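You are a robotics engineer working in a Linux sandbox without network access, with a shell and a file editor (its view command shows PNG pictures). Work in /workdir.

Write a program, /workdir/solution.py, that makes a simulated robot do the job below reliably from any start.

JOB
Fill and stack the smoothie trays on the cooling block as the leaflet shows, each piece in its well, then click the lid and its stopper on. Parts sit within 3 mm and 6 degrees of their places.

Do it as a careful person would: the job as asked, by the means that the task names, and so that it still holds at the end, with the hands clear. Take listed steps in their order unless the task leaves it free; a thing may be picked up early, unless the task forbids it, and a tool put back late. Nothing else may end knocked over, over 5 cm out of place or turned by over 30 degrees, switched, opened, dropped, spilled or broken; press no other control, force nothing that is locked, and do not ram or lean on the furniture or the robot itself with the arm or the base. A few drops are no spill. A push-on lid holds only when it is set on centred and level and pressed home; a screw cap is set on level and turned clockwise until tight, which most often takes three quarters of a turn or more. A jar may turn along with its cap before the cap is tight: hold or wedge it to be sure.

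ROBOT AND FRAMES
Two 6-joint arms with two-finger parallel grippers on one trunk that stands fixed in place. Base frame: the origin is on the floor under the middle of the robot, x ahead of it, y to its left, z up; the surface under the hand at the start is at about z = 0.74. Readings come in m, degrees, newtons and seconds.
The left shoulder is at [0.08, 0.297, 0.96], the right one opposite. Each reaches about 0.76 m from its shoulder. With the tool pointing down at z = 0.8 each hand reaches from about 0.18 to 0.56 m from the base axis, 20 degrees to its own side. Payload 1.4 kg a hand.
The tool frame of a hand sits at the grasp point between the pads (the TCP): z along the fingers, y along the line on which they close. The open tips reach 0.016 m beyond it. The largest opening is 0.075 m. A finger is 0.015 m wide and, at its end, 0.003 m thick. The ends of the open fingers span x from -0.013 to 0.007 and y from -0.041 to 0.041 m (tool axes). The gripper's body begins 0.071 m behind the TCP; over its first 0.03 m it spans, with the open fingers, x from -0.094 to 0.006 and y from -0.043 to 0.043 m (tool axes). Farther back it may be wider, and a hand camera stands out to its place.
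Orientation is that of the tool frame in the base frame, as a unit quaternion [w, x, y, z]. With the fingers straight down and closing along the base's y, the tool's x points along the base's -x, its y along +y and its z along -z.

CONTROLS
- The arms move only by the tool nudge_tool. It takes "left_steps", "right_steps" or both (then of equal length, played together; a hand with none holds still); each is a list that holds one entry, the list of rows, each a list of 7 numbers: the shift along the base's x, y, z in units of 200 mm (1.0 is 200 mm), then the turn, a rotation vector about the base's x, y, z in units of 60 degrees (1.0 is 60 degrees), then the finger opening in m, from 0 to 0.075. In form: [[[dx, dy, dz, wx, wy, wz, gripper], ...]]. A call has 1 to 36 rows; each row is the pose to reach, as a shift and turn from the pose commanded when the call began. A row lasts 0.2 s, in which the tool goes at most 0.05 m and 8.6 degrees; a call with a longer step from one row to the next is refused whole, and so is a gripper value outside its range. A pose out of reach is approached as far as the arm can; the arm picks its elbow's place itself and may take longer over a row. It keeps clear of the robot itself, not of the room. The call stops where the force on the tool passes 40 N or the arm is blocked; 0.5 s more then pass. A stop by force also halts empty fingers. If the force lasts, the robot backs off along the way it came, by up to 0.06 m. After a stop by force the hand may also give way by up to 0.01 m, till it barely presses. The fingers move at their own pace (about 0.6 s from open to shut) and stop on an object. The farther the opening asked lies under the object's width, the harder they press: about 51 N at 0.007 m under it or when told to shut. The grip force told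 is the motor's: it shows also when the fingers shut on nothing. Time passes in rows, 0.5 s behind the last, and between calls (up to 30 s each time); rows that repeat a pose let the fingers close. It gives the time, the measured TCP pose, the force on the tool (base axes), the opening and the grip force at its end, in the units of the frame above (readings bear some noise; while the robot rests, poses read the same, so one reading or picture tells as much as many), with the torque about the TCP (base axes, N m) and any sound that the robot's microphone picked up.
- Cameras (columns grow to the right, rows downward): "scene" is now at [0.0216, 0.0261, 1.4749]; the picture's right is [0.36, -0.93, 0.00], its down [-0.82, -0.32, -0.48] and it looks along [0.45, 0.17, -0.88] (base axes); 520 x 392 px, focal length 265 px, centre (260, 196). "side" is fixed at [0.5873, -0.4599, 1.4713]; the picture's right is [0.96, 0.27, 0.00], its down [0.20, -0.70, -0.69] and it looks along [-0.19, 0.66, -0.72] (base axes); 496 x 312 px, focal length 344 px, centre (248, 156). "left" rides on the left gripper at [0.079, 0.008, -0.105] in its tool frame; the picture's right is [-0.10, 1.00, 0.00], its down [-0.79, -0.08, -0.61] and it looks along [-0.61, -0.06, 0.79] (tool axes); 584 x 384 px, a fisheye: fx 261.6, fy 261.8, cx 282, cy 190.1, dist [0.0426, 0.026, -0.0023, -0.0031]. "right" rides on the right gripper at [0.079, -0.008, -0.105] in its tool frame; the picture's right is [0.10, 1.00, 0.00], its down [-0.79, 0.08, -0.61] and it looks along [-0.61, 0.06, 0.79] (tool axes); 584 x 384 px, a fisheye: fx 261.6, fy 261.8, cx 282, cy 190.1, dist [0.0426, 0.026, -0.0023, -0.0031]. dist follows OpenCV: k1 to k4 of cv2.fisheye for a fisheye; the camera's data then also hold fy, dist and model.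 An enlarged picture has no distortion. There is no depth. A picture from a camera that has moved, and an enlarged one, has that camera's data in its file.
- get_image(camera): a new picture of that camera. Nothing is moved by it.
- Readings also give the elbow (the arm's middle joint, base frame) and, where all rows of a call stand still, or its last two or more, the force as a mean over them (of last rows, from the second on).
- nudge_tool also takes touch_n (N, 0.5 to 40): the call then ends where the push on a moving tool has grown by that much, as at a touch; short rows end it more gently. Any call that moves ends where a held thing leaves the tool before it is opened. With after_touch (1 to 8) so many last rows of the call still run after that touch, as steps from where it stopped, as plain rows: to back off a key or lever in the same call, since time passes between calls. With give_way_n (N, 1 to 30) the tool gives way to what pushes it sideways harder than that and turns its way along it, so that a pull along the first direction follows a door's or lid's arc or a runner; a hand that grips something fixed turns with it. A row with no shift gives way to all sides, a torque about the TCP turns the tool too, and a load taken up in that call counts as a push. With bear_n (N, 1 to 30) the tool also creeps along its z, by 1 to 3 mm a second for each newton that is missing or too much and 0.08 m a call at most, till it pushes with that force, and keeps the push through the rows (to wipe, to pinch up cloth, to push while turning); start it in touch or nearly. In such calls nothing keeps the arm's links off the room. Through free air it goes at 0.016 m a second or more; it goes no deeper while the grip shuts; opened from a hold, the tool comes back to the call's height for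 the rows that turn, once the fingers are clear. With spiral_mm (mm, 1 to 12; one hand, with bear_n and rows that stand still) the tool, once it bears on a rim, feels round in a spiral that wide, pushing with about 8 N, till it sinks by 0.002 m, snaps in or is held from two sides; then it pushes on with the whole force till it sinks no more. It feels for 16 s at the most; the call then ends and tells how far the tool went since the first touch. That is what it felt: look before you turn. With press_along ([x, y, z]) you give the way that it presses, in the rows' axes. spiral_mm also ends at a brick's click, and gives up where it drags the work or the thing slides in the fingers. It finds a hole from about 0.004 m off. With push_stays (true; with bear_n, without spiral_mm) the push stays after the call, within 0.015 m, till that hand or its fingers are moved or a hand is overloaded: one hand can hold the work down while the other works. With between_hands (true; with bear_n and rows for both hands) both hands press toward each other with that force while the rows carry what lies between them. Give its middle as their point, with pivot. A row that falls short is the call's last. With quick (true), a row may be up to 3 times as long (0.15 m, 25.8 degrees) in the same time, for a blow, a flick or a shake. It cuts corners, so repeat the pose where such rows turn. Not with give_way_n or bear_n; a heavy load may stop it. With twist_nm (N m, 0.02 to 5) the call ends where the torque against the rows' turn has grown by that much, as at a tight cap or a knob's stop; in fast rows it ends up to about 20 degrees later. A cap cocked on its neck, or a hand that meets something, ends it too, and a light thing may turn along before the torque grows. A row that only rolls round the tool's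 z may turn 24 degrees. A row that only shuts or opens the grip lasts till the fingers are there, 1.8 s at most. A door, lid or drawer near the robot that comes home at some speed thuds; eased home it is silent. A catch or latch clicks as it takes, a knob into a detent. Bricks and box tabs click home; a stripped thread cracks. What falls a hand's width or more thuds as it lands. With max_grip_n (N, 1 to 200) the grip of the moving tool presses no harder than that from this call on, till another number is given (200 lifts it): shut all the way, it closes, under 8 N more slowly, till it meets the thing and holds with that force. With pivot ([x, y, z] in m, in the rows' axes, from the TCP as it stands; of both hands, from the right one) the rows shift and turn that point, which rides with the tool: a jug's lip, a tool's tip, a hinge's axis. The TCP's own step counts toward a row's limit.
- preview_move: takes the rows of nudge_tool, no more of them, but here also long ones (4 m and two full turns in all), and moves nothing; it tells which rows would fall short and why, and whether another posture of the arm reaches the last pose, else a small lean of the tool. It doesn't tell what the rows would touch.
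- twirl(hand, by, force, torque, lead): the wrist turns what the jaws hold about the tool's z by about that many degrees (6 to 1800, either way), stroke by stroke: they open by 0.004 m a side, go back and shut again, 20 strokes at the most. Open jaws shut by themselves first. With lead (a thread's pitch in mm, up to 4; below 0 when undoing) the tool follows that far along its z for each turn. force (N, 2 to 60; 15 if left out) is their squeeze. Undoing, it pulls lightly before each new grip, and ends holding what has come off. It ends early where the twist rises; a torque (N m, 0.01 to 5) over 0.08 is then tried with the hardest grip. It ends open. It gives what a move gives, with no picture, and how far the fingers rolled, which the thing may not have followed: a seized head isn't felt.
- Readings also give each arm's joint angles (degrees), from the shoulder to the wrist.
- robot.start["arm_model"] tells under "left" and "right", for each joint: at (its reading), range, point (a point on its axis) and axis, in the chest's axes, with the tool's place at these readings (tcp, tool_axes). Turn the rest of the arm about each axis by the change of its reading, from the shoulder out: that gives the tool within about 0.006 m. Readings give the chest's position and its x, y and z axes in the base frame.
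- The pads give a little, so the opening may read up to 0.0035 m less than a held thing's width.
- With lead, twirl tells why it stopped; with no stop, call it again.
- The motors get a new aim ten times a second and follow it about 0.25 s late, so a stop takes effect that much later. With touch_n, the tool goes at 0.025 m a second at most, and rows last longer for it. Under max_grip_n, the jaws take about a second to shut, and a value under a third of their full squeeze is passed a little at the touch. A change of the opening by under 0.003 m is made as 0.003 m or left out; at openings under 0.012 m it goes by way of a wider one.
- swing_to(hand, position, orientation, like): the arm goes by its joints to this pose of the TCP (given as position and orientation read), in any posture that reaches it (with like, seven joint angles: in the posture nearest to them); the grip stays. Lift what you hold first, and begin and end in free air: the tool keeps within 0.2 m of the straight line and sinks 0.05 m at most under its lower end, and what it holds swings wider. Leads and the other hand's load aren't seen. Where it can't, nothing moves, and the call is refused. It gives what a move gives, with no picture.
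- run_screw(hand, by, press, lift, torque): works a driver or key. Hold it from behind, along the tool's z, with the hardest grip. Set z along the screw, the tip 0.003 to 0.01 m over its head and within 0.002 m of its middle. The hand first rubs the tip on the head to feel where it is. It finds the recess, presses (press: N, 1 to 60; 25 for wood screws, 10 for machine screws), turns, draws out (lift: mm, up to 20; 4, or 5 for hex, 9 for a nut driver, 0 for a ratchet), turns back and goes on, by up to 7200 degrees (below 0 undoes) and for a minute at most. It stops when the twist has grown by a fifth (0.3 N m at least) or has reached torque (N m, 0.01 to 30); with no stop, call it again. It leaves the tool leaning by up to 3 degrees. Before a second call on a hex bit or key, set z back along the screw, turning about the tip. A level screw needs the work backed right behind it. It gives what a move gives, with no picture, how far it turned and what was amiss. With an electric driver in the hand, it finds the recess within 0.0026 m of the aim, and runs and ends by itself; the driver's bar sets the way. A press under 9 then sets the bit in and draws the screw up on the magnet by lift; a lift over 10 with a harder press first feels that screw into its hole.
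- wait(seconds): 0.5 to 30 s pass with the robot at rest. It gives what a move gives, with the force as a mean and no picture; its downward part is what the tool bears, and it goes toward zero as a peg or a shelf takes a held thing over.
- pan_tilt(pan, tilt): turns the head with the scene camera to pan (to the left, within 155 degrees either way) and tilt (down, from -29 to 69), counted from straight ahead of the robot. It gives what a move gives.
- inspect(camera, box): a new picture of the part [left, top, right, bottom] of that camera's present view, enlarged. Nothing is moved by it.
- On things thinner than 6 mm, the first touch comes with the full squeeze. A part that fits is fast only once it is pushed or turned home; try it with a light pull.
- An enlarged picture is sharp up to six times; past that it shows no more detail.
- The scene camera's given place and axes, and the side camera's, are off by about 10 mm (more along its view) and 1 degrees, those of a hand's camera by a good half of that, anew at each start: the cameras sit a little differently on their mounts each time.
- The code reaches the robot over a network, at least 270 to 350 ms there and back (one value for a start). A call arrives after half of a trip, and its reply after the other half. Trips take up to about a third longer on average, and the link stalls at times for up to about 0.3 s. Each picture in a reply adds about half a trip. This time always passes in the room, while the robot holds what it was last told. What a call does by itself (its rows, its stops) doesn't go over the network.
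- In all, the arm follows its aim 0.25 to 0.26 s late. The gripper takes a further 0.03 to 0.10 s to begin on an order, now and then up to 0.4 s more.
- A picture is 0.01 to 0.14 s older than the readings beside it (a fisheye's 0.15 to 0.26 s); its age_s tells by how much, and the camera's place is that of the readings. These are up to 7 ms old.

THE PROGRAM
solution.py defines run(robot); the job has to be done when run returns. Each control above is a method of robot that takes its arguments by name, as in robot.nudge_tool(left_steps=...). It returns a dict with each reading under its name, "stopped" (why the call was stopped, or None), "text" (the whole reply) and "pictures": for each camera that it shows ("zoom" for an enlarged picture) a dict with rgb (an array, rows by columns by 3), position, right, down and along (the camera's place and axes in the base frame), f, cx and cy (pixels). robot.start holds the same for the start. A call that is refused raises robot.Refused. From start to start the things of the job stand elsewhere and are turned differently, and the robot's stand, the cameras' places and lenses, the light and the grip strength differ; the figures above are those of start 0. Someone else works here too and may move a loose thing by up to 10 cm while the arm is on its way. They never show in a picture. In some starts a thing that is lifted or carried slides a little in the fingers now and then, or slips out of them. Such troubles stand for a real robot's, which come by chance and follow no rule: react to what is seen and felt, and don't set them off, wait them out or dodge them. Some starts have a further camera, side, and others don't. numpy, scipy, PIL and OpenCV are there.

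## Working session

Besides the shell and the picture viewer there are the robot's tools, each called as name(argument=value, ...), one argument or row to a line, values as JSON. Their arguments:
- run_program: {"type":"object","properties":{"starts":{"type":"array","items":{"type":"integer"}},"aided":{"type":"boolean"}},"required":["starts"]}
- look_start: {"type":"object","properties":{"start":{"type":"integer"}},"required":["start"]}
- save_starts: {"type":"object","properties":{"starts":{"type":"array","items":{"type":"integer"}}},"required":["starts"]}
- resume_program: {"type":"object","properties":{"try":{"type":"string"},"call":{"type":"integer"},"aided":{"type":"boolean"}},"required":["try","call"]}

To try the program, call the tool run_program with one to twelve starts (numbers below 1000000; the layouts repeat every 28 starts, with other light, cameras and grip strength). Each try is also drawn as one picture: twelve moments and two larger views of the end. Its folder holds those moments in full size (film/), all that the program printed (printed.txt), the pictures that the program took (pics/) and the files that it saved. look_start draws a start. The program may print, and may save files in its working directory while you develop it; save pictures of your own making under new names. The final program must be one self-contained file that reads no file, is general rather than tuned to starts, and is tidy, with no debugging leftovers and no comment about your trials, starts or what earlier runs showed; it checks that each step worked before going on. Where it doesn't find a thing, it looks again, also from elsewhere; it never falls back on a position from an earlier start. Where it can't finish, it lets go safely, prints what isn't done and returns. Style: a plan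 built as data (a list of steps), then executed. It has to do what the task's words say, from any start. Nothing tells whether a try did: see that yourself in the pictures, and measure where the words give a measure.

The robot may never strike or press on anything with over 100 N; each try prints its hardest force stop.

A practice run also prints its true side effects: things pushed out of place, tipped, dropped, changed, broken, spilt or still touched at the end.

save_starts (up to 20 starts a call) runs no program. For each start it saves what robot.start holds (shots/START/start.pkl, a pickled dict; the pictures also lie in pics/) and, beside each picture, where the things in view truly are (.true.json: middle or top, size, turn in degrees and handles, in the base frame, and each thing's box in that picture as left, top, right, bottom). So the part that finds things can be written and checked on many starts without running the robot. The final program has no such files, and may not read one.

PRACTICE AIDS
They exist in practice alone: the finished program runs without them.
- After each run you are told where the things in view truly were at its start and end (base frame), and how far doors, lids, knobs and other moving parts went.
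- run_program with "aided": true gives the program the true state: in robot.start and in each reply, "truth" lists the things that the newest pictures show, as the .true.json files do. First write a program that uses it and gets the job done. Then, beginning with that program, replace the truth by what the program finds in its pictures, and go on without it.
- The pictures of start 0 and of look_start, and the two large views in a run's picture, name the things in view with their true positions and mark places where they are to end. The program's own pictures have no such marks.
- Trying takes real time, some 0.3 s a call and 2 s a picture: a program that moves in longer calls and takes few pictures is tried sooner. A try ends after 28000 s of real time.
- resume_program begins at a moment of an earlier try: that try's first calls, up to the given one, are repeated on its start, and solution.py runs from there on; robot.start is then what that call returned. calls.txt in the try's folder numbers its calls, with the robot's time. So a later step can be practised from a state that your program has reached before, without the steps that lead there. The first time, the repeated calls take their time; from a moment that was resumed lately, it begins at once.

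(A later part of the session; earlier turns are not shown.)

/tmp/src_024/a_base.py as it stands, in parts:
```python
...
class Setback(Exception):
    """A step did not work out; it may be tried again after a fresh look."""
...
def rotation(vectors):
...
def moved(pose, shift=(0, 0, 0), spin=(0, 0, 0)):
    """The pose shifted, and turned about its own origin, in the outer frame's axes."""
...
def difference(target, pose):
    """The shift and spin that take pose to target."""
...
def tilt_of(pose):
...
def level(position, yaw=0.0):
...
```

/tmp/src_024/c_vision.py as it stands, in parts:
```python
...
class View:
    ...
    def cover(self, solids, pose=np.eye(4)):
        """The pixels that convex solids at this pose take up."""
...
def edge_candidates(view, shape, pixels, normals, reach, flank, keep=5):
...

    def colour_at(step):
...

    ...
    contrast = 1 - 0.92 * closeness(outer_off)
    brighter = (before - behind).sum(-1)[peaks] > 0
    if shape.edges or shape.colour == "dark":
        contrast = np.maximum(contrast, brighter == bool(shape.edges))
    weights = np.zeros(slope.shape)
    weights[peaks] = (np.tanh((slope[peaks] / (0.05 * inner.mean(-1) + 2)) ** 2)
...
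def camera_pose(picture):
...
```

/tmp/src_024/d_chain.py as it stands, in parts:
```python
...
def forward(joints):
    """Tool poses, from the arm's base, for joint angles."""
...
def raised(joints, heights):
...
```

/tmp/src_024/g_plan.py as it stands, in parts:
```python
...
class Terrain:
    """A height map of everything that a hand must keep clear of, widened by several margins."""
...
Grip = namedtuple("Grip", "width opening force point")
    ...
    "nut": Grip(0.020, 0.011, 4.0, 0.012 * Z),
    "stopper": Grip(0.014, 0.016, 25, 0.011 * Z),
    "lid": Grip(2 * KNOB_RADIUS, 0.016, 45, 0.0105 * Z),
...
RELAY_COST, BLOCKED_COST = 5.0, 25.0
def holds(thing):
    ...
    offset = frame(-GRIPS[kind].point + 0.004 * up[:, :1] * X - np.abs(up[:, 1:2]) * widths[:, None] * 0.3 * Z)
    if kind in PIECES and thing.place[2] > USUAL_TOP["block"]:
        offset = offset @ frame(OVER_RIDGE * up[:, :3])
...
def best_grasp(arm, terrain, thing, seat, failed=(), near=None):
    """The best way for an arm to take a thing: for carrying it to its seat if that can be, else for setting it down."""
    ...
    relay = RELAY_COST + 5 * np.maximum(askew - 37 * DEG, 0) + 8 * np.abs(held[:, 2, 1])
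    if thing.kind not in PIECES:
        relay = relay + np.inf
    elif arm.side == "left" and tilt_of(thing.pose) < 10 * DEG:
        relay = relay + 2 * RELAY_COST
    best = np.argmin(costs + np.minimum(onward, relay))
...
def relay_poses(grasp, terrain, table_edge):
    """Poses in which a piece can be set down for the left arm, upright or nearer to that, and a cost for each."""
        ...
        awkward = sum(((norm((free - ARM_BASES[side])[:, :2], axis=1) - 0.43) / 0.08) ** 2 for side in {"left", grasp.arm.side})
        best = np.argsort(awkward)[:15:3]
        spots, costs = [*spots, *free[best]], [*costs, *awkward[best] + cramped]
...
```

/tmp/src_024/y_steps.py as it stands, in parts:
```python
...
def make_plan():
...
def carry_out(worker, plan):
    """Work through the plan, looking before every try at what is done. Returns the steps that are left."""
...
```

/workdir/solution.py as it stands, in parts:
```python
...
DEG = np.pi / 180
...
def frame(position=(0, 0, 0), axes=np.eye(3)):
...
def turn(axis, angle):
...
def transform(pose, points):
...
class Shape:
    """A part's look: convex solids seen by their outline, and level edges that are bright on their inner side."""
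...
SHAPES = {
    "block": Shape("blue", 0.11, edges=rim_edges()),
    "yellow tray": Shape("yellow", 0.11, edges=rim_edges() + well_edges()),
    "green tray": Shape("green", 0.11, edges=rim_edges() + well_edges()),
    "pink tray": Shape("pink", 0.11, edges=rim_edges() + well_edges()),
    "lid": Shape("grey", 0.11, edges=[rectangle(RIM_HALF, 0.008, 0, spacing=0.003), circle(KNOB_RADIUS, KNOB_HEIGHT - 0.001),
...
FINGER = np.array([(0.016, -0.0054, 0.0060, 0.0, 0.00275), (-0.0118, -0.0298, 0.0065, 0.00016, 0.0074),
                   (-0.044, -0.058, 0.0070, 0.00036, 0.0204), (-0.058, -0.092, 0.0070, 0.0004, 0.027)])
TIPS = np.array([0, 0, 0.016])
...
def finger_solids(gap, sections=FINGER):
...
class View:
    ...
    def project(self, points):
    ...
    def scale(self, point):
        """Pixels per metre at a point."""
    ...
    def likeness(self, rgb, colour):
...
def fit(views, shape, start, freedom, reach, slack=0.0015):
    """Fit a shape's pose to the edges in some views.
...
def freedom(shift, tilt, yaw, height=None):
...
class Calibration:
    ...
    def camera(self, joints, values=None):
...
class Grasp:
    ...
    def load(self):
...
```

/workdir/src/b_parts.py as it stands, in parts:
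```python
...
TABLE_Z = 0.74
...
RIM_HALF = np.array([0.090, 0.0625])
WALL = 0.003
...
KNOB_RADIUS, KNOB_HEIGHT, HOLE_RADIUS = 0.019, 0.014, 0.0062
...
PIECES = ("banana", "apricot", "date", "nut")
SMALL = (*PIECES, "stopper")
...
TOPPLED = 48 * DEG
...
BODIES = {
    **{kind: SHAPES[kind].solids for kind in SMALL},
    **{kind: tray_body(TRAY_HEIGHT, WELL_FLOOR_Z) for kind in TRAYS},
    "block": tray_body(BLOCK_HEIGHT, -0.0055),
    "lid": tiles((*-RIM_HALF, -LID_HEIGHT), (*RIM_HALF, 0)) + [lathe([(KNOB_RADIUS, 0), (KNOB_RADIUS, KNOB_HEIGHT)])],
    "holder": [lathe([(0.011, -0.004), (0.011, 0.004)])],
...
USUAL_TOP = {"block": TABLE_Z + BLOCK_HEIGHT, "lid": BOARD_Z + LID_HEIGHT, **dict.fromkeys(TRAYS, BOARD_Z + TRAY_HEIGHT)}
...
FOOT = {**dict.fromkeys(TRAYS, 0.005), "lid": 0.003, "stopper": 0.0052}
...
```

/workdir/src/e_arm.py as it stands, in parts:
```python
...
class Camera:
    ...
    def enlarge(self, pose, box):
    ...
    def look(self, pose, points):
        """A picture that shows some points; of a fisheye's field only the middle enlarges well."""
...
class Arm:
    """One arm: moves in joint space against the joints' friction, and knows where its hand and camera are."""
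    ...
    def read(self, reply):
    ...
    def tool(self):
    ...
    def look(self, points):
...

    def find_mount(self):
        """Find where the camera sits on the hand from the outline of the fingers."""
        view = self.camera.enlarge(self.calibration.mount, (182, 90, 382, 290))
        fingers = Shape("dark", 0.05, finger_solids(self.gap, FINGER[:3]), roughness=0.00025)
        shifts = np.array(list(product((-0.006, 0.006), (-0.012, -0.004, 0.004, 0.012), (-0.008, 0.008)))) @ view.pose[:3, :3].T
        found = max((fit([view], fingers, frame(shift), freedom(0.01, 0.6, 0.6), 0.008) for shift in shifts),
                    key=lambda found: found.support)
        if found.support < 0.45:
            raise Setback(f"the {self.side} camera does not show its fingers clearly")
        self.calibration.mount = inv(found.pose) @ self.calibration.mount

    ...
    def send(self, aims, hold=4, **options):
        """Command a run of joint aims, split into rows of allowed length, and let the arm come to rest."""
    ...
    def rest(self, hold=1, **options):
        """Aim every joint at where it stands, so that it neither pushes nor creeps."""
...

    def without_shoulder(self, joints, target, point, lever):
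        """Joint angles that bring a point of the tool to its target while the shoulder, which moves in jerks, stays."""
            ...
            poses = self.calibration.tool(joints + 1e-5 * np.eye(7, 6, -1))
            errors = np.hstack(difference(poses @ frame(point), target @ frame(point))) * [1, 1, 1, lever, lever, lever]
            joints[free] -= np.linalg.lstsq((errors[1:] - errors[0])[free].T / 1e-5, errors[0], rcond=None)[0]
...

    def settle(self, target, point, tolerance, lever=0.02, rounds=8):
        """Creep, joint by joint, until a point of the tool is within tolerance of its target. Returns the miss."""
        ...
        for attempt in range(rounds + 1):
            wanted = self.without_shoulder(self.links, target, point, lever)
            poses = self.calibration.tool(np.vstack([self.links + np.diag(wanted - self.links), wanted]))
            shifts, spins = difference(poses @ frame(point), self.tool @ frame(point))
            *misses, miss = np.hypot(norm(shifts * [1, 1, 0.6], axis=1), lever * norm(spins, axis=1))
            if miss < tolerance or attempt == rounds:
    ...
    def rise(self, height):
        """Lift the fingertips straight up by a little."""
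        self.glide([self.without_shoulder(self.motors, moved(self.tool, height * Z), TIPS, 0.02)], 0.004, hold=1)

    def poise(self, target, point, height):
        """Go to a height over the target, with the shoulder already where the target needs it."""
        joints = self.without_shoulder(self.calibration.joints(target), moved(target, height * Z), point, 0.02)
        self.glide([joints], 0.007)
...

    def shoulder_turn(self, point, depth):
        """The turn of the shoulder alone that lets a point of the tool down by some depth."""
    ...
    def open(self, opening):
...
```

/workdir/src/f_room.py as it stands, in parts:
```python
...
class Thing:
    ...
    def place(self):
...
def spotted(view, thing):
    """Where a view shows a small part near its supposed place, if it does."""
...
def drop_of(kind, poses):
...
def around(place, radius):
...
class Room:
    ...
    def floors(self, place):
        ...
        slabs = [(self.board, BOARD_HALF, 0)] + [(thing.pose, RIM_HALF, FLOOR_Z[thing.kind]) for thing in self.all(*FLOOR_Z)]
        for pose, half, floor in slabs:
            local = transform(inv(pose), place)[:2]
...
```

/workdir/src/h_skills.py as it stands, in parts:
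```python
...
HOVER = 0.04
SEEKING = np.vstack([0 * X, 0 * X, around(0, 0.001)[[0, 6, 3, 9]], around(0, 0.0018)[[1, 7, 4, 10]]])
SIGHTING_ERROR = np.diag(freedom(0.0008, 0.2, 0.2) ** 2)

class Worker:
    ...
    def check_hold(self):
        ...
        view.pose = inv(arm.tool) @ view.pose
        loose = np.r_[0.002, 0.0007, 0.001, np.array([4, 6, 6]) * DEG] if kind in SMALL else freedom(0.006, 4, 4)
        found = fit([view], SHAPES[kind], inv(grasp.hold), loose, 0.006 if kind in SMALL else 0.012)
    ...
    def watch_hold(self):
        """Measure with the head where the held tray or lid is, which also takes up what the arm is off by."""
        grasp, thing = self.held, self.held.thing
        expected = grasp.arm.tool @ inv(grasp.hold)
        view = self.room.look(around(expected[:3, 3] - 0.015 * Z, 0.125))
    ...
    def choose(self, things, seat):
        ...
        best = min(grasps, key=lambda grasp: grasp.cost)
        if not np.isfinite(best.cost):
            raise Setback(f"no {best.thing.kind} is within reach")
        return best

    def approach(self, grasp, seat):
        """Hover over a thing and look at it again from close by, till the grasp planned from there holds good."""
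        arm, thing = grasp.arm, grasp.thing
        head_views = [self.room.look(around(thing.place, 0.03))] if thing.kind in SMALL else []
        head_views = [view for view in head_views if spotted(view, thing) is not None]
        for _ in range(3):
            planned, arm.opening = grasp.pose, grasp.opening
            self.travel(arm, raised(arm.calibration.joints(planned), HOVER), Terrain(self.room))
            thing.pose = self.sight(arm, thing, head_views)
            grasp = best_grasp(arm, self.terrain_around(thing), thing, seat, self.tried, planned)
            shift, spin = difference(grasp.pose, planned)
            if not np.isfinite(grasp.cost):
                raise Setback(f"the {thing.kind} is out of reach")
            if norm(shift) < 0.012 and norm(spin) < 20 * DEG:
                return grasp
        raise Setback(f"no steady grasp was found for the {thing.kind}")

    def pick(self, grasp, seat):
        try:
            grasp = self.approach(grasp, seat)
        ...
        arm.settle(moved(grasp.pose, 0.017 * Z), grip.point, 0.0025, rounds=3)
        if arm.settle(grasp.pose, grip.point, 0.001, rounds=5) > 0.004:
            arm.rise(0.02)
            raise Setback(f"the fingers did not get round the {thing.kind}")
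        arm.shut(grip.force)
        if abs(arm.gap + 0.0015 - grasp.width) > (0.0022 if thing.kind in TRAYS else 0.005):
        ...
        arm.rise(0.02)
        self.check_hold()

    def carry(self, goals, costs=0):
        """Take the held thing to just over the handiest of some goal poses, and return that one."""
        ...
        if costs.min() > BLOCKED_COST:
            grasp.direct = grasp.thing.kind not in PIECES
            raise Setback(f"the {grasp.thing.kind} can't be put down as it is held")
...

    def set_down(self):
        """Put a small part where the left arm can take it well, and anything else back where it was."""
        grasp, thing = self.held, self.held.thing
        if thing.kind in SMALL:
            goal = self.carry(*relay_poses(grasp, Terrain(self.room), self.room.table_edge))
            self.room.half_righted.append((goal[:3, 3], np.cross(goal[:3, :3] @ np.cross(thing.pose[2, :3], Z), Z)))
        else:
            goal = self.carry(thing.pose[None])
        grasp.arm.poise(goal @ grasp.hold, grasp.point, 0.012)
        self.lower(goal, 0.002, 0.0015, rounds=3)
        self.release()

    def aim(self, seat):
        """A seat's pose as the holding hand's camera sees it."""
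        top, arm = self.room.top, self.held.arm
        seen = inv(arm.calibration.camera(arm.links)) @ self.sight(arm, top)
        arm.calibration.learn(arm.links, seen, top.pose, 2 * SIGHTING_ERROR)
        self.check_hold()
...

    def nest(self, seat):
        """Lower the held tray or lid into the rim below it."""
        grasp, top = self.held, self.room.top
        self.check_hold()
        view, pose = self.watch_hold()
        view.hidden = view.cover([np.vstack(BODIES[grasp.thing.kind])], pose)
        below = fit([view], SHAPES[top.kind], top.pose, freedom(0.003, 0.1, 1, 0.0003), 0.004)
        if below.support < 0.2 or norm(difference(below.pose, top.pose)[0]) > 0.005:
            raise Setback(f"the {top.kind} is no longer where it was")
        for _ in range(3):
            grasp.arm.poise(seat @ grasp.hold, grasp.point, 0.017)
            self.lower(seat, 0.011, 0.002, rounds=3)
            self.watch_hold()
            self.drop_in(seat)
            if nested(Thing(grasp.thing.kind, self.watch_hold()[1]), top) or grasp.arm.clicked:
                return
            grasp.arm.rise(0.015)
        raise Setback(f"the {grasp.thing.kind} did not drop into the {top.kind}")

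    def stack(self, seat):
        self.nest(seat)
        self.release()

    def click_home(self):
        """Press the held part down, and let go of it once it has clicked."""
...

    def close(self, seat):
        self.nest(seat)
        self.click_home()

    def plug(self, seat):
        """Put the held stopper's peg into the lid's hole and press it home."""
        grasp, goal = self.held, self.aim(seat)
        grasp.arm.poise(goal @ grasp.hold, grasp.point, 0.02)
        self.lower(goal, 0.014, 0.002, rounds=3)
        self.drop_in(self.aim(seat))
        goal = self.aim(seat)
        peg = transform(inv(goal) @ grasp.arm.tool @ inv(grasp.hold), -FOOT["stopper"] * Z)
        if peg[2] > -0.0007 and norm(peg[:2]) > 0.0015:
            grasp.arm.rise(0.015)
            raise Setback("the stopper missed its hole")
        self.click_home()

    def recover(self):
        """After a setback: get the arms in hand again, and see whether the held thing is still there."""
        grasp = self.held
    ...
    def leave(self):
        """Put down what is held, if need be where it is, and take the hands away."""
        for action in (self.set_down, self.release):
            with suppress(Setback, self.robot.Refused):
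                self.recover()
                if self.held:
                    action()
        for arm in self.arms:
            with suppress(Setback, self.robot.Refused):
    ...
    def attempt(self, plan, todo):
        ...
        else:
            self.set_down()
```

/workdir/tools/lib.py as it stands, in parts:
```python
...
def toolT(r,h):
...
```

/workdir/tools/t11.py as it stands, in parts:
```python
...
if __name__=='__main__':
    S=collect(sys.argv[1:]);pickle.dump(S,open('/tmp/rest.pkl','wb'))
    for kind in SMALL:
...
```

```bash
cd /workdir && tools/r <<'E'
from ed import *
put('src/e_arm.py','find_mount','''    def find_mount(self):
        """Find where the camera sits on the hand from the outline of the fingers."""
        view = self.camera.enlarge(self.calibration.mount, (182, 90, 382, 290))
        fingers = Shape("dark", 0.05, finger_solids(self.gap, FINGER[:3]), roughness=0.00025)
        shifts = np.array(list(product((-7, 0, 7), (-14, -7, 0, 7, 14), (-10, 0, 10)))) @ view.pose[:3, :3].T / 1000
        rough = max((fit([view], fingers, frame(shift), freedom(0.01, 0.3, 0.3), 0.008) for shift in shifts),
                    key=lambda found: found.support)
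        found = fit([view], fingers, frame(transform(rough.pose, TIPS) - TIPS), freedom(0.005, 0.6, 0.6), 0.002)
        self.calibration.mount = inv(found.pose) @ self.calibration.mount
''')
E
tools/r tools/build.py
cat > tools/t10.py <<'E'
from lib import *
import solution,types
for d in sorted(glob.glob(f'runs/{sys.argv[1]}_*')):
    C,N=head(d[5:],25);r=unpack(C[0][2]);o=[]
    for h in('left','right'):
        n=[n for n,c in enumerate(C) if c[1].get('camera')==h][0];rb=types.SimpleNamespace(start=r,inspect=lambda **k:unpack(C[n][2]));a=Arm(rb,h);m0=a.calibration.mount;a.find_mount()
        o.append(f'{dif(a.calibration.mount,m0).round(1)}')
    print(d[14:],*o)
E
head -5 tools/lib.py; tools/r tools/t10.py 024
tools/r <<'E'
from t11 import *
S=pickle.load(open('/tmp/rest.pkl','rb'));s=[s for s in S if s['n']==1030 and '21' in s['d']][0];V=views(s);ims=[]
print(s['truth'],s['start'][:3,3])
R=[]
for y in range(0,360,24):
    P=frame((.428,.128,.819))@turn(Z,y*DEG)@turn(X,79*DEG);f=fit(V[:1],SHAPES['banana'],P,freedom(.005,3,15,.001),.006);R.append(f)
print([round(f.support,2) for f in R]);f=max(R,key=lambda f:f.support);print(f.pose[:3,3])
for v in V:
    for im in(draw(v,SHAPES['banana'],f.pose),np.repeat((v.likeness(v.rgb,'banana')*255).astype(np.uint8)[...,None],3,2)):ims.append(crop(im,v.project(f.pose[:3,3]),int(.03*v.scale(f.pose[:3,3]))))
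mont(ims,'v/a.png',4,1,list('abcd'))
E
```

```text
import glob,pickle,sys,time,json
for _f in sorted(glob.glob('/workdir/src/[a-z]_*.py')): exec(compile(open(_f).read(),_f,'exec'))
from mont import mont
np.set_printoptions(precision=2,suppress=True,linewidth=190)
CAST=np.array([-.055,.04])
1 [ 0.1  1.1 -0.6 -0.3  0.3  0.2] [ 1.2  5.4  5.   0.2  0.5 -0.2]
10 [-4.9  0.1  3.   0.1  0.4 -0.3] [-3.5  2.8 -0.3 -0.3  0.1  0.3]
11 [-5.1 -1.1  1.9  0.1  0.3 -0.2] [-2.2  2.5 -7.3 -0.3  0.6  0.3]
13 [-4.2 -4.5  3.7  0.3  0.7 -0.2] [ 1.7 -3.4  6.9 -0.6  0.3  0.4]
18 [ 4.4 -5.3 -9.1 -0.3  0.4 -0.2] [-3.3  0.4  3.8  0.3  0.4 -0. ]
2 [ 5.4 -3.1  0.8  0.3  0.4 -0.1] [-8.9  0.3 11.8  0.3  0.6 -0.5]
21 [ 1.7 -0.1  5.2 -0.2  0.2 -0.2] [ 0.6 -6.  -0.6 -0.2  0.2  0.3]
23 [-5.5  4.8  4.8 -0.2  0.7  0.2] [-1.5 -3.2 -2.5  0.3  0.5  0.2]
24 [-2.4 -4.1  0.9  0.2  0.2 -0.5] [-14.2  -3.5  11.6   0.1   0.3   0.1]
26 [ 6.9 -3.1 -9.5 -0.3 -0.2  0.2] [ 1.5 -3.  -2.3  0.   0.1  0.1]
5 [-1.1 -5.2 -3.3  0.4  0.2 -0.5] [ 2.1 -0.9  0.  -0.   0.6  0. ]
7 [-2.6 -8.9 -5.9 -0.3  0.1 -0. ] [ 6.3 -5.5 -2.5 -0.   0.6  0.3]
{'name': 'banana round', 'centre': [0.434, 0.13, 0.818], 'size': [0.031, 0.031, 0.02], 'yaw': -79.0, 'tilt': 101, 'foot_top_z': [0.796, 0.84]} [0.42 0.12 0.81]
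[0.28, 0.28, 0.26, 0.53, 0.46, 0.46, 0.19, 0.19, 0.23, 0.24, 0.37, 0.55, 0.37, 0.31, 0.16]
[0.43 0.13 0.82]
```

View /workdir/v/a.png

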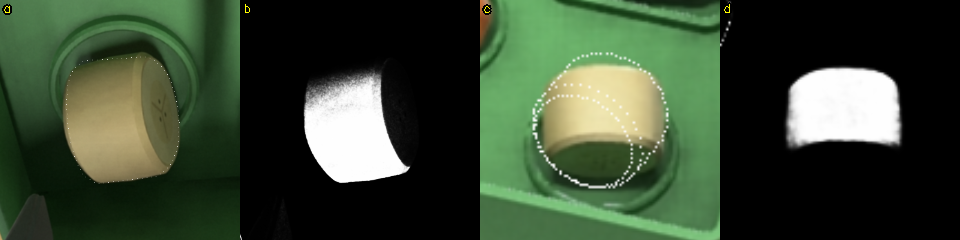

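```bash
cd /workdir && tools/r <<'E'
from lib import *
import types
ims=[];lab=[]
for s,h in((10,'left'),(13,'right')):
    C,N=head(f'024_start{s}',25);r=unpack(C[0][2])
    n=[n for n,c in enumerate(C) if c[1].get('camera')==h][0];rb=types.SimpleNamespace(start=r,inspect=lambda **k:unpack(C[n][2]));a=Arm(rb,h);m0=a.calibration.mount;a.find_mount()
    v=viewof(C,n,m0,CAST);sh=Shape("dark",0.05,finger_solids(.075,FINGER[:3]),roughness=0.00025);f=fit([v],sh,np.eye(4),freedom(0.005,0.6,0.6),0.016)
    P=m0@inv(a.calibration.mount);print(f.support,fit([v],sh,P,freedom(.001,.1,.1),.001).support,v.rgb.shape)
    im=draw(v,sh,P,draw(v,sh,f.pose,col=(255,0,0)),col=(0,255,0))
    for y in(-.038,.038):ims.append(crop(im,v.project(transform(P,[0,y,.002])),60,360));lab.append(f'{s}{h}')
mont(ims,'v/a.png',4,1,lab)
E
```

```text
0.6015365676994787 0.6268245630741334 (584, 584, 3)
0.6968079237599345 0.5824948713468553 (584, 584, 3)
```

View /workdir/v/a.png

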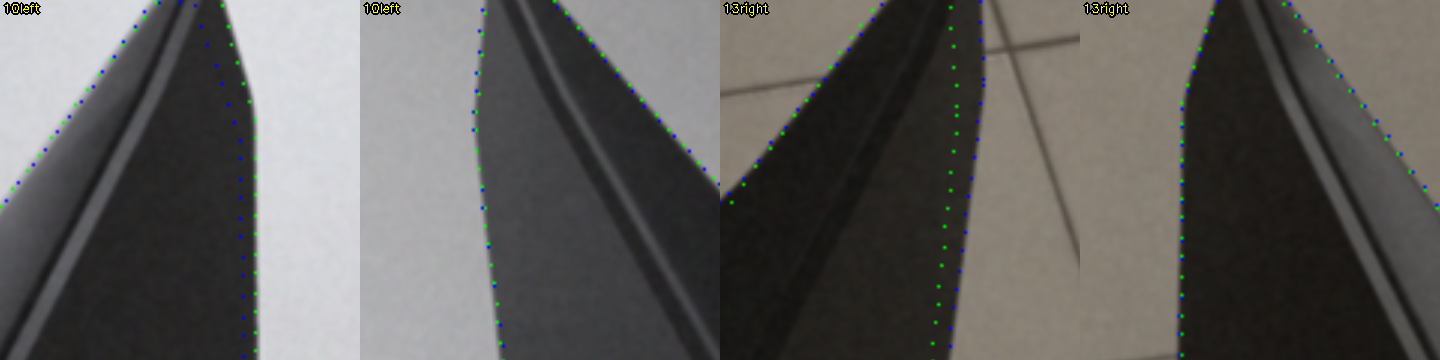

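```bash
cd /workdir && sed -n 60,68p src/c_vision.py && tools/r <<'E'
from ed import *
sub('src/c_vision.py','''    brighter = (before - behind).sum(-1)[peaks] > 0
    if shape.edges or shape.colour == "dark":
        contrast = np.maximum(contrast, brighter == bool(shape.edges))
''','''    if shape.edges:
        contrast = np.maximum(contrast, (before - behind).sum(-1)[peaks] > 0)
    elif shape.colour == "dark":
        beyond = np.minimum(outer, colour_at(3 * flank)[peaks])
        contrast = np.tanh(((beyond - inner).mean(-1).clip(0) / (0.25 * view.rgb[::8, ::8].mean())) ** 2)
''')
E
tools/r tools/t10.py 024
tools/r <<'E'
from lib import *
o=[]
for d in sorted(glob.glob(f'runs/024_*')):
    C,N=head(d[5:],25);r=unpack(C[0][2])
    for h in('left','right'):
        n=[n for n,c in enumerate(C) if c[1].get('camera')==h][0];m0=inv(toolT(r,h))@camera_pose(r['pictures'][h]);v=viewof(C,n,m0,CAST)
        sh=Shape("dark",0.05,finger_solids(.075,FINGER[:3]),roughness=0.00025)
        F=[fit([v],sh,frame(s*v.pose[:3,1]),freedom(0.007,0.6,0.6),0.016).support for s in(-.01,0,.01)];o.append(np.round(F,2).tolist())
print(o)
E
```

```text
    def likeness(self, rgb, colour):
        return closeness(colour_distance(chroma(rgb) - self.cast, colour))

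    def unlikeness(self, rgb, colour):
        """The distance from a colour, counting less in deep shadow."""
        if colour == "dark":
            return np.zeros(rgb.shape[:-1])
        return colour_distance(chroma(rgb) - self.cast, colour) / np.hypot(1, 45 / (rgb.mean(-1) + 8))

1 [-0.2  1.1 -0.7 -0.2  0.4  0.1] [ 1.2  5.4  4.9  0.1  0.6 -0.2]
10 [-5.   0.   2.9  0.1  0.5 -0.3] [-3.7  2.9 -0.3 -0.3  0.2  0.3]
11 [-5.  -1.2  2.   0.1  0.2 -0.3] [-2.3  2.5 -7.3 -0.3  0.6  0.3]
13 [-4.4 -4.6  3.6  0.2  0.8 -0.1] [ 1.1 -2.7  2.8  0.8  0.9 -0.2]
18 [ 4.2 -5.  -9.2 -0.3  0.5 -0.1] [-3.4  0.3  3.8  0.3  0.4 -0.1]
2 [ 5.3 -3.   0.7  0.3  0.4 -0.1] [-9.1  0.3 11.7  0.3  0.7 -0.5]
21 [ 1.7 -0.1  5.2 -0.2  0.2 -0.2] [ 0.6 -6.  -0.6 -0.2  0.2  0.3]
23 [-5.1  4.8  5.  -0.2  0.5  0.3] [-1.6 -3.2 -2.5  0.3  0.5  0.1]
24 [-2.2 -3.7 -1.7 -0.6  0.3  0.3] [-14.7  -3.9  11.3  -0.1   0.5   0.2]
26 [ 6.7 -2.9 -9.5 -0.3 -0.1  0.2] [ 1.5 -3.1 -2.3  0.   0.2  0.1]
5 [-0.9 -4.6 -6.7 -0.4  0.4  0.5] [ 2.4 -0.7  0.2  0.   0.4  0.1]
7 [-2.7 -8.9 -5.9 -0.3  0.2 -0. ] [ 5.6 -6.1 -2.9 -0.2  0.8  0.2]
[[0.59, 0.59, 0.59], [0.67, 0.67, 0.67], [0.64, 0.63, 0.63], [0.65, 0.65, 0.65], [0.61, 0.61, 0.61], [0.62, 0.61, 0.3], [0.65, 0.65, 0.64], [0.69, 0.69, 0.69], [0.64, 0.64, 0.64], [0.68, 0.67, 0.67], [0.68, 0.68, 0.68], [0.61, 0.61, 0.61], [0.67, 0.67, 0.67], [0.68, 0.68, 0.68], [0.68, 0.67, 0.68], [0.65, 0.65, 0.65], [0.64, 0.64, 0.64], [0.66, 0.66, 0.65], [0.61, 0.61, 0.61], [0.65, 0.65, 0.65], [0.59, 0.58, 0.58], [0.64, 0.64, 0.64], [0.59, 0.59, 0.59], [0.66, 0.66, 0.66]]
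```

```bash
cd /workdir && tools/r <<'E'
from ed import *
put('src/e_arm.py','find_mount','''    def find_mount(self):
        """Find where the camera sits on the hand from the outline of the fingers."""
        view = self.camera.enlarge(self.calibration.mount, (182, 90, 382, 290))
        fingers = Shape("dark", 0.05, finger_solids(self.gap, FINGER[:3]), roughness=0.00025)
        starts = frame(np.vstack([0 * X, 0.008 * np.eye(3), -0.008 * np.eye(3)]))
        found = max((fit([view], fingers, start, freedom(0.008, 0.6, 0.6), 0.016) for start in starts), key=support_of)
        self.calibration.mount = inv(found.pose) @ self.calibration.mount
''')
put('src/c_vision.py','support_of','''def support_of(found):
    return found.support
''','fit')
import re
for f in('src/f_room.py','src/h_skills.py'):
    s=open(f).read();s=re.sub(r'key=lambda (\w+): \1\.support\)','key=support_of)',s);s=re.sub(r'key=lambda (\w+): -\1\.support\)','key=support_of, reverse=True)',s);open(f,'w').write(s)
E
grep -n support_of src/*.py | cut -c1-120; tools/r tools/t10.py 024
tools/r <<'E'
from lib import *
import types
ims=[];lab=[]
for s,h in((24,'left'),(5,'left')):
    C,N=head(f'024_start{s}',25);r=unpack(C[0][2])
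    n=[n for n,c in enumerate(C) if c[1].get('camera')==h][0];rb=types.SimpleNamespace(start=r,inspect=lambda **k:unpack(C[n][2]));a=Arm(rb,h);m0=a.calibration.mount;a.find_mount()
    v=viewof(C,n,m0,CAST);sh=Shape("dark",0.05,finger_solids(.075,FINGER[:3]),roughness=0.00025)
    P=m0@inv(a.calibration.mount);im=draw(v,sh,P,col=(0,255,0))
    for y in(-.038,.038):ims.append(crop(im,v.project(transform(P,[0,y,.008])),60,240));lab.append(f'{s}{h}')
mont(ims,'v/a.png',4,1,lab)
E
```

```text
src/c_vision.py:226:def support_of(found):
src/e_arm.py:81:        found = max((fit([view], fingers, start, freedom(0.008, 0.6, 0.6), 0.016) for start in starts), 
src/f_room.py:51:    for thing in sorted(things, key=support_of, reverse=True):
src/f_room.py:80:        return max((fit(views, shape, start, loose, reach, slack=0.003) for start in starts), key=suppo
src/f_room.py:179:        return [found.pose for found in sorted(rough, key=support_of, reverse=True)]
src/f_room.py:195:                    found = max(found, leaning, key=support_of)
src/h_skills.py:87:                        found = max(found, again, key=support_of)
1 [-0.   1.1 -0.6 -0.2  0.3  0.1] [ 1.2  5.4  4.9  0.1  0.6 -0.2]
10 [-4.9  0.   2.9  0.1  0.5 -0.3] [-3.7  2.9 -0.3 -0.3  0.2  0.3]
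11 [-5.  -1.1  1.9  0.1  0.3 -0.2] [-2.3  2.5 -7.3 -0.3  0.6  0.3]
13 [-4.4 -4.6  3.6  0.2  0.8 -0.2] [ 1.2 -2.7  2.9  0.8  0.8 -0.2]
18 [ 4.2 -5.  -9.2 -0.3  0.5 -0.1] [-3.4  0.3  3.8  0.3  0.4 -0.1]
2 [ 5.4 -3.   0.7  0.3  0.4 -0.1] [-9.1  0.3 11.7  0.3  0.7 -0.5]
21 [ 1.7 -0.1  5.2 -0.2  0.2 -0.2] [ 0.6 -6.  -0.6 -0.2  0.2  0.3]
23 [-5.1  4.8  5.  -0.2  0.5  0.3] [-1.6 -3.2 -2.6  0.3  0.5  0.2]
24 [-2.2 -3.7 -1.7 -0.6  0.3  0.3] [-14.8  -3.8  11.3  -0.1   0.6   0.2]
26 [ 6.7 -2.9 -9.5 -0.3 -0.2  0.2] [ 1.5 -3.1 -2.3  0.   0.2  0.1]
5 [-0.9 -4.6 -6.7 -0.4  0.4  0.5] [ 2.4 -0.7  0.1  0.   0.4  0.1]
7 [-2.7 -8.9 -5.9 -0.3  0.2  0. ] [ 5.6 -6.2 -2.9 -0.2  0.8  0.2]
```

View /workdir/v/a.png

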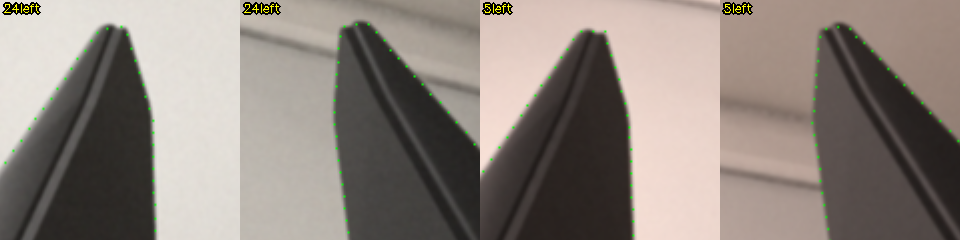

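```bash
cd /workdir && cat tools/ed.py | head -20; tools/r <<'E'
from ed import *
import re
def drop(f,name):
    s=open(f).read();s2=re.sub(r'\n    def '+name+r'\(.*?\n(?=\n    def |\n    @|\n\n|\Z)','',s,count=1,flags=re.S);assert s2!=s;open(f,'w').write(s2)
A='src/e_arm.py';H='src/h_skills.py'
sub(A,'def without_shoulder(self, joints, target, point, lever):','def without_shoulder(self, joints, target, point, radius=0.02):',
'* [1, 1, 1, lever, lever, lever]','* [1, 1, 1, 0.025, 0.025, radius]',
'def settle(self, target, point, tolerance, lever=0.02, rounds=8):','def settle(self, target, point, tolerance, rounds, radius=0.02):',
'self.without_shoulder(self.links, target, point, lever)','self.without_shoulder(self.links, target, point, radius)',
'''            shifts, spins = difference(poses @ frame(point), self.tool @ frame(point))
            *misses, miss = np.hypot(norm(shifts * [1, 1, 0.6], axis=1), lever * norm(spins, axis=1))''',
'''            errors = np.hstack(difference(poses @ frame(point), self.tool @ frame(point)))
            *misses, miss = norm(errors * [1, 1, 0.6, 0.02, 0.02, radius], axis=1)''',
'moved(self.tool, height * Z), TIPS, 0.02)]','moved(self.tool, height * Z), TIPS)]',
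'moved(target, height * Z), point, 0.02)','moved(target, height * Z), point)')
for n in('levers','shoulder_turn','dip'):drop(A,n)
put(A,'press','''    def push(self, joints, point, force):
        """Aim past some joint angles by as much as the soft joints yield to a force through a point of the tool."""
        places = (forward(joints + 1e-5 * np.eye(7, 6, -1)) @ frame(point))[:, :3, 3]
        torques = (places[1:] - places[0]) / 1e-5 @ force
        self.send(np.linspace(self.aim, joints + self.DROOP + torques / self.STIFFNESS, 6)[1:], hold=3)

    def press(self, target, point):
        """Push straight down at the target, harder and harder, till something clicks; then ease off."""
        joints = self.calibration.joints(target)
        for force in (8, 14, 20, 26, 32, 37):
            if not self.clicked:
                self.push(joints, point, -force * Z)
        self.push(joints, point, 0 * Z)
''')
sub(H,'''SEEKING = np.vstack([0 * X, 0 * X, around(0, 0.001)[[0, 6, 3, 9]], around(0, 0.0018)[[1, 7, 4, 10]]])
''','''TIPPING, INSET = 0.006, 0.004
CORNERS = np.array(list(product((1, -1), (1, -1), [0])))
''',
'np.array([4, 6, 6]) * DEG]','np.array([4, 20 if kind == "stopper" else 6, 6]) * DEG]',
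'''        if arm.settle(grasp.pose, grip.point, 0.001, rounds=5) > 0.004:
            arm.rise(0.02)
            raise Setback(f"the fingers did not get round the {thing.kind}")
''','''        if arm.settle(grasp.pose, grip.point, 0.001, rounds=3) > 0.004:
            arm.rise(0.02)
            raise Setback(f"the fingers did not get round the {thing.kind}")
        arm.settle(grasp.pose, grip.point, 0.001, rounds=2)
''',
'''        if not np.isfinite(best.cost):
''','''        if best.cost > BLOCKED_COST + 2 * len(self.tried):
''')
put(H,'approach','''    def approach(self, grasp, seat):
        """Hover over a thing and look at it again from close by, till the grasp planned from there holds good."""
        thing = grasp.thing
        head_views = [self.room.look(around(thing.place, 0.03))] if thing.kind in SMALL else []
        head_views = [view for view in head_views if spotted(view, thing) is not None]
        for attempt in range(4):
            arm, planned, grasp.arm.opening = grasp.arm, grasp, grasp.opening
            self.travel(arm, raised(arm.calibration.joints(planned.pose), HOVER), Terrain(self.room))
            thing.pose = self.sight(arm, thing, head_views)
            grasp = best_grasp(arm, self.terrain_around(thing), thing, seat, self.tried, planned.pose, 1 + 2 * attempt)
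            shift, spin = difference(grasp.pose, planned.pose)
            if grasp.cost > planned.cost + 10:
                grasp = self.choose([thing], seat)
            elif norm(shift) < 0.012 and norm(spin) < (20 + 5 * attempt) * DEG:
                return grasp
            if grasp.arm is not arm:
                self.park(arm)
        raise Setback(f"no steady grasp was found for the {thing.kind}")
''')
put(H,'lower','''    def lower(self, goal, height, tolerance, rounds=5, foot=(0, 0, 0)):
        """Creep until the held thing, or a given point of it, is at a height over its goal. Returns the miss."""
        grasp = self.held
        radius = max(SHAPES[grasp.thing.kind].radius, 0.02)
        return grasp.arm.settle(moved(goal @ grasp.hold, height * Z), transform(inv(grasp.hold), foot), tolerance, rounds, radius)
''')
drop(H,'drop_in')
put(H,'set_down','''    def set_down(self):
        """Put a small part where the left arm can take it well."""
        grasp, thing = self.held, self.held.thing
        goal = self.carry(*relay_poses(grasp, Terrain(self.room), self.room.table_edge))
        self.room.half_righted.append((goal[:3, 3], np.cross(goal[:3, :3] @ np.cross(thing.pose[2, :3], Z), Z)))
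        self.check_hold()
        grasp.arm.poise(goal @ grasp.hold, grasp.point, 0.012)
        self.lower(goal, 0.002 * (thing.kind in PIECES), 0.0015, rounds=3)
        self.release()

    def put_back(self):
        """Let go of the held thing where it was taken."""
        grasp, arm = self.held, self.held.arm
        self.travel(arm, raised(arm.calibration.joints(grasp.pose), HOVER), Terrain(self.room), [grasp.load])
        arm.poise(grasp.pose, TIPS, 0.005)
        self.release()
''')
put(H,'nest','''    def nest(self, seat):
        """Dip a corner of the held tray or lid into the rim below, draw it against that rim's walls and lay it level."""
        grasp, arm, kind, top = self.held, self.held.arm, self.held.thing.kind, self.room.top
        view, pose = self.watch_hold()
        view.hidden = view.cover([np.vstack(BODIES[kind])], pose)
        below = fit([view], SHAPES[top.kind], top.pose, freedom(0.003, 0.1, 1, 0.0003), 0.004)
        if below.support < 0.2 or norm(difference(below.pose, top.pose)[0]) > 0.005:
            raise Setback(f"the {top.kind} is no longer where it was")
        corner = CORNERS[np.argsort(-CORNERS @ grasp.hold[:3, 3])[self.misses % 4]]
        self.misses += 1
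        foot = corner * [*RIM_HALF - WALL, 0] - drop_of(kind, np.eye(4)) * Z
        tipped = seat @ frame(foot, rotation(np.cross(Z, corner * TIPPING / [*2 * RIM_HALF, 1]))) @ frame(-foot)
        outward = seat[:3, :3] @ corner
        arm.poise(tipped @ grasp.hold, transform(inv(grasp.hold), foot), 0.017)
        self.lower(moved(tipped, -INSET * outward), 0.010, 0.002, 3, foot)
        self.watch_hold()
        self.lower(moved(tipped, -INSET * outward), FOOT[kind] - 0.004, 0.001, 4, foot)
        self.lower(tipped, FOOT[kind] - 0.004, 0.001, 1, foot)
        arm.push(arm.motors, transform(inv(grasp.hold), foot), 1.6 * outward)
        shift = (transform(arm.tool @ inv(grasp.hold), foot) - transform(seat, foot)) * [1, 1, 0]
        target = moved(seat, shift) @ grasp.hold
        arm.push(arm.calibration.joints(target), TIPS, outward - 6 * Z)
        return target
''')
put(H,'stack','''    def stack(self, seat):
        arm = self.held.arm
        arm.push(arm.calibration.joints(self.nest(seat)), TIPS, 0 * Z)
        self.release()
''')
put(H,'click_home','''    def click_home(self, target):
        """Press the held part down, and let go of it once it has clicked."""
        grasp, kind = self.held, self.held.thing.kind
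        grasp.arm.press(target, grasp.point)
        if not grasp.arm.clicked:
            grasp.arm.rise(0.015)
            raise Setback(f"the {kind} did not click")
        self.clicked.add(kind)
        self.release()
''')
put(H,'close','''    def close(self, seat):
        self.click_home(self.nest(seat))
''')
put(H,'plug','''    def plug(self, seat):
        """Put the held stopper's peg into the lid's hole and press it home."""
        grasp, goal, peg = self.held, self.aim(seat), FOOT["stopper"]
        grasp.arm.poise(goal @ grasp.hold, grasp.point, 0.017)
        self.lower(goal, peg + 0.005, 0.002, 3, -peg * Z)
        goal = self.aim(seat)
        self.lower(goal, peg + 0.0012, 0.0005, 7, -peg * Z)
        self.lower(goal, peg - 0.003, 0.0006, 3, -peg * Z)
        goal = self.aim(seat)
        tip = transform(inv(goal) @ grasp.arm.tool @ inv(grasp.hold), -peg * Z)
        if tip[2] > -0.0007 and norm(tip[:2]) > 0.0015:
            grasp.arm.rise(0.015)
            raise Setback("the stopper missed its hole")
        self.click_home(goal @ grasp.hold)
''')
sub(H,'''        grasp, thing = self.held, self.held.thing
        expected =''','''        self.check_hold()
        grasp, thing = self.held, self.held.thing
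        expected =''',
'''        """Put down what is held, if need be where it is, and take the hands away."""
        for action in (self.set_down, self.release):
            with suppress(Setback, self.robot.Refused):
                self.recover()
                if self.held:
                    action()
''','''        """Put back what is held and take the hands away."""
        for _ in range(3):
            with suppress(Setback, self.robot.Refused):
                self.recover()
                if self.held:
                    self.put_back()
''','grasp.direct = grasp.thing.kind not in PIECES','grasp.direct = False',
'''        else:
            self.set_down()
''','''        elif self.held.thing.kind in SMALL:
            self.set_down()
        else:
            self.put_back()
''')
G='src/g_plan.py'
sub(G,'Grip(0.014, 0.016, 25,','Grip(0.014, 0.016, 45,',
'if kind in PIECES and thing.place[2] > USUAL_TOP["block"]:','if kind in PIECES and thing.place[2] > USUAL_TOP["block"] or kind == "stopper" and tilt_of(thing.pose) > TOPPLED:',
'''    if thing.kind not in PIECES:
        relay = relay + np.inf
    elif arm.side == "left" and tilt_of(thing.pose) < 10 * DEG:
''','''    if thing.kind not in PIECES:
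        relay = relay + (RELAY_COST if thing.kind == "stopper" else np.inf)
    if arm.side == "left" and tilt_of(thing.pose) < 10 * DEG:
''',
'''        best = np.argsort(awkward)''','''        awkward = awkward + 1.5 * (free[:, 2] > TABLE_Z + 0.005) * (kind in ("banana", "nut"))
        best = np.argsort(awkward)''')
sub('src/f_room.py','''        for pose, half, floor in slabs:''','''        slabs += [(lid.pose, -0.015, KNOB_HEIGHT - 0.003) for lid in self.all("lid")]
        for pose, half, floor in slabs:''')
E
cat > tools/x3.py <<'E'

def experiment(robot):
    w=Worker(robot);left=carry_out(w,[s for s in make_plan() if s.action!='fill']);w.leave();print('left',len(left))
E
cat >> tools/dev.py <<'E'
_wrap(Arm,'push',lambda s,r,b,j,p,F:say(f'push {_f(F)} moved {_d(s.tool@frame(p),b@frame(p))}'),lambda s,*a:s.tool)
E
tools/r tools/build.py tools/rec.py tools/dev.py tools/x3.py && python -c "import solution" && grep -n "def poise" -A22 src/e_arm.py | head -12
```

```text
def sub(f,*pairs):
    f='/workdir/'+(f if '/' in f else 'src/'+f);s=open(f).read()
    for a,b in zip(pairs[::2],pairs[1::2]):
        assert a in s,(f,a);s=s.replace(a,b)
    open(f,'w').write(s)
def put(f,name,text,after=None):
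    """replace (or insert after `after`) a def/class by name; text='' deletes"""
    import re
    f='/workdir/'+(f if '/' in f else 'src/'+f);L=open(f).read().split('\n')
    def span(name):
        I=[i for i,l in enumerate(L) if re.match(r' *(def|class) '+name+r'[(:]',l)];assert len(I)==1,(name,I);i=I[0];ind=len(L[i])-len(L[i].lstrip());j=i+1
        while j<len(L) and (not L[j].strip() or len(L[j])-len(L[j].lstrip())>ind):j+=1
        while not L[j-1].strip():j-=1
        return i,j,ind
    i,j,ind=span(after or name);new=text.strip('\n').split('\n') if text else []
    if after:L[j:j]=['']*(1 if ind else 2)+new
    else:L[i-(0 if text else 1 if ind else 2):j]=new
    open(f,'w').write('\n'.join(L))
175:    def poise(self, target, point, height):
176-        """Go to a height over the target, with the shoulder already where the target needs it."""
177-        joints = self.without_shoulder(self.calibration.joints(target), moved(target, height * Z), point)
178-        self.glide([joints], 0.007)
179-
180-    def push(self, joints, point, force):
181-        """Aim past some joint angles by as much as the soft joints yield to a force through a point of the tool."""
182-        places = (forward(joints + 1e-5 * np.eye(7, 6, -1)) @ frame(point))[:, :3, 3]
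183-        torques = (places[1:] - places[0]) / 1e-5 @ force
184-        self.send(np.linspace(self.aim, joints + self.DROOP + torques / self.STIFFNESS, 6)[1:], hold=3)
185-
186-    def press(self, target, point):
```

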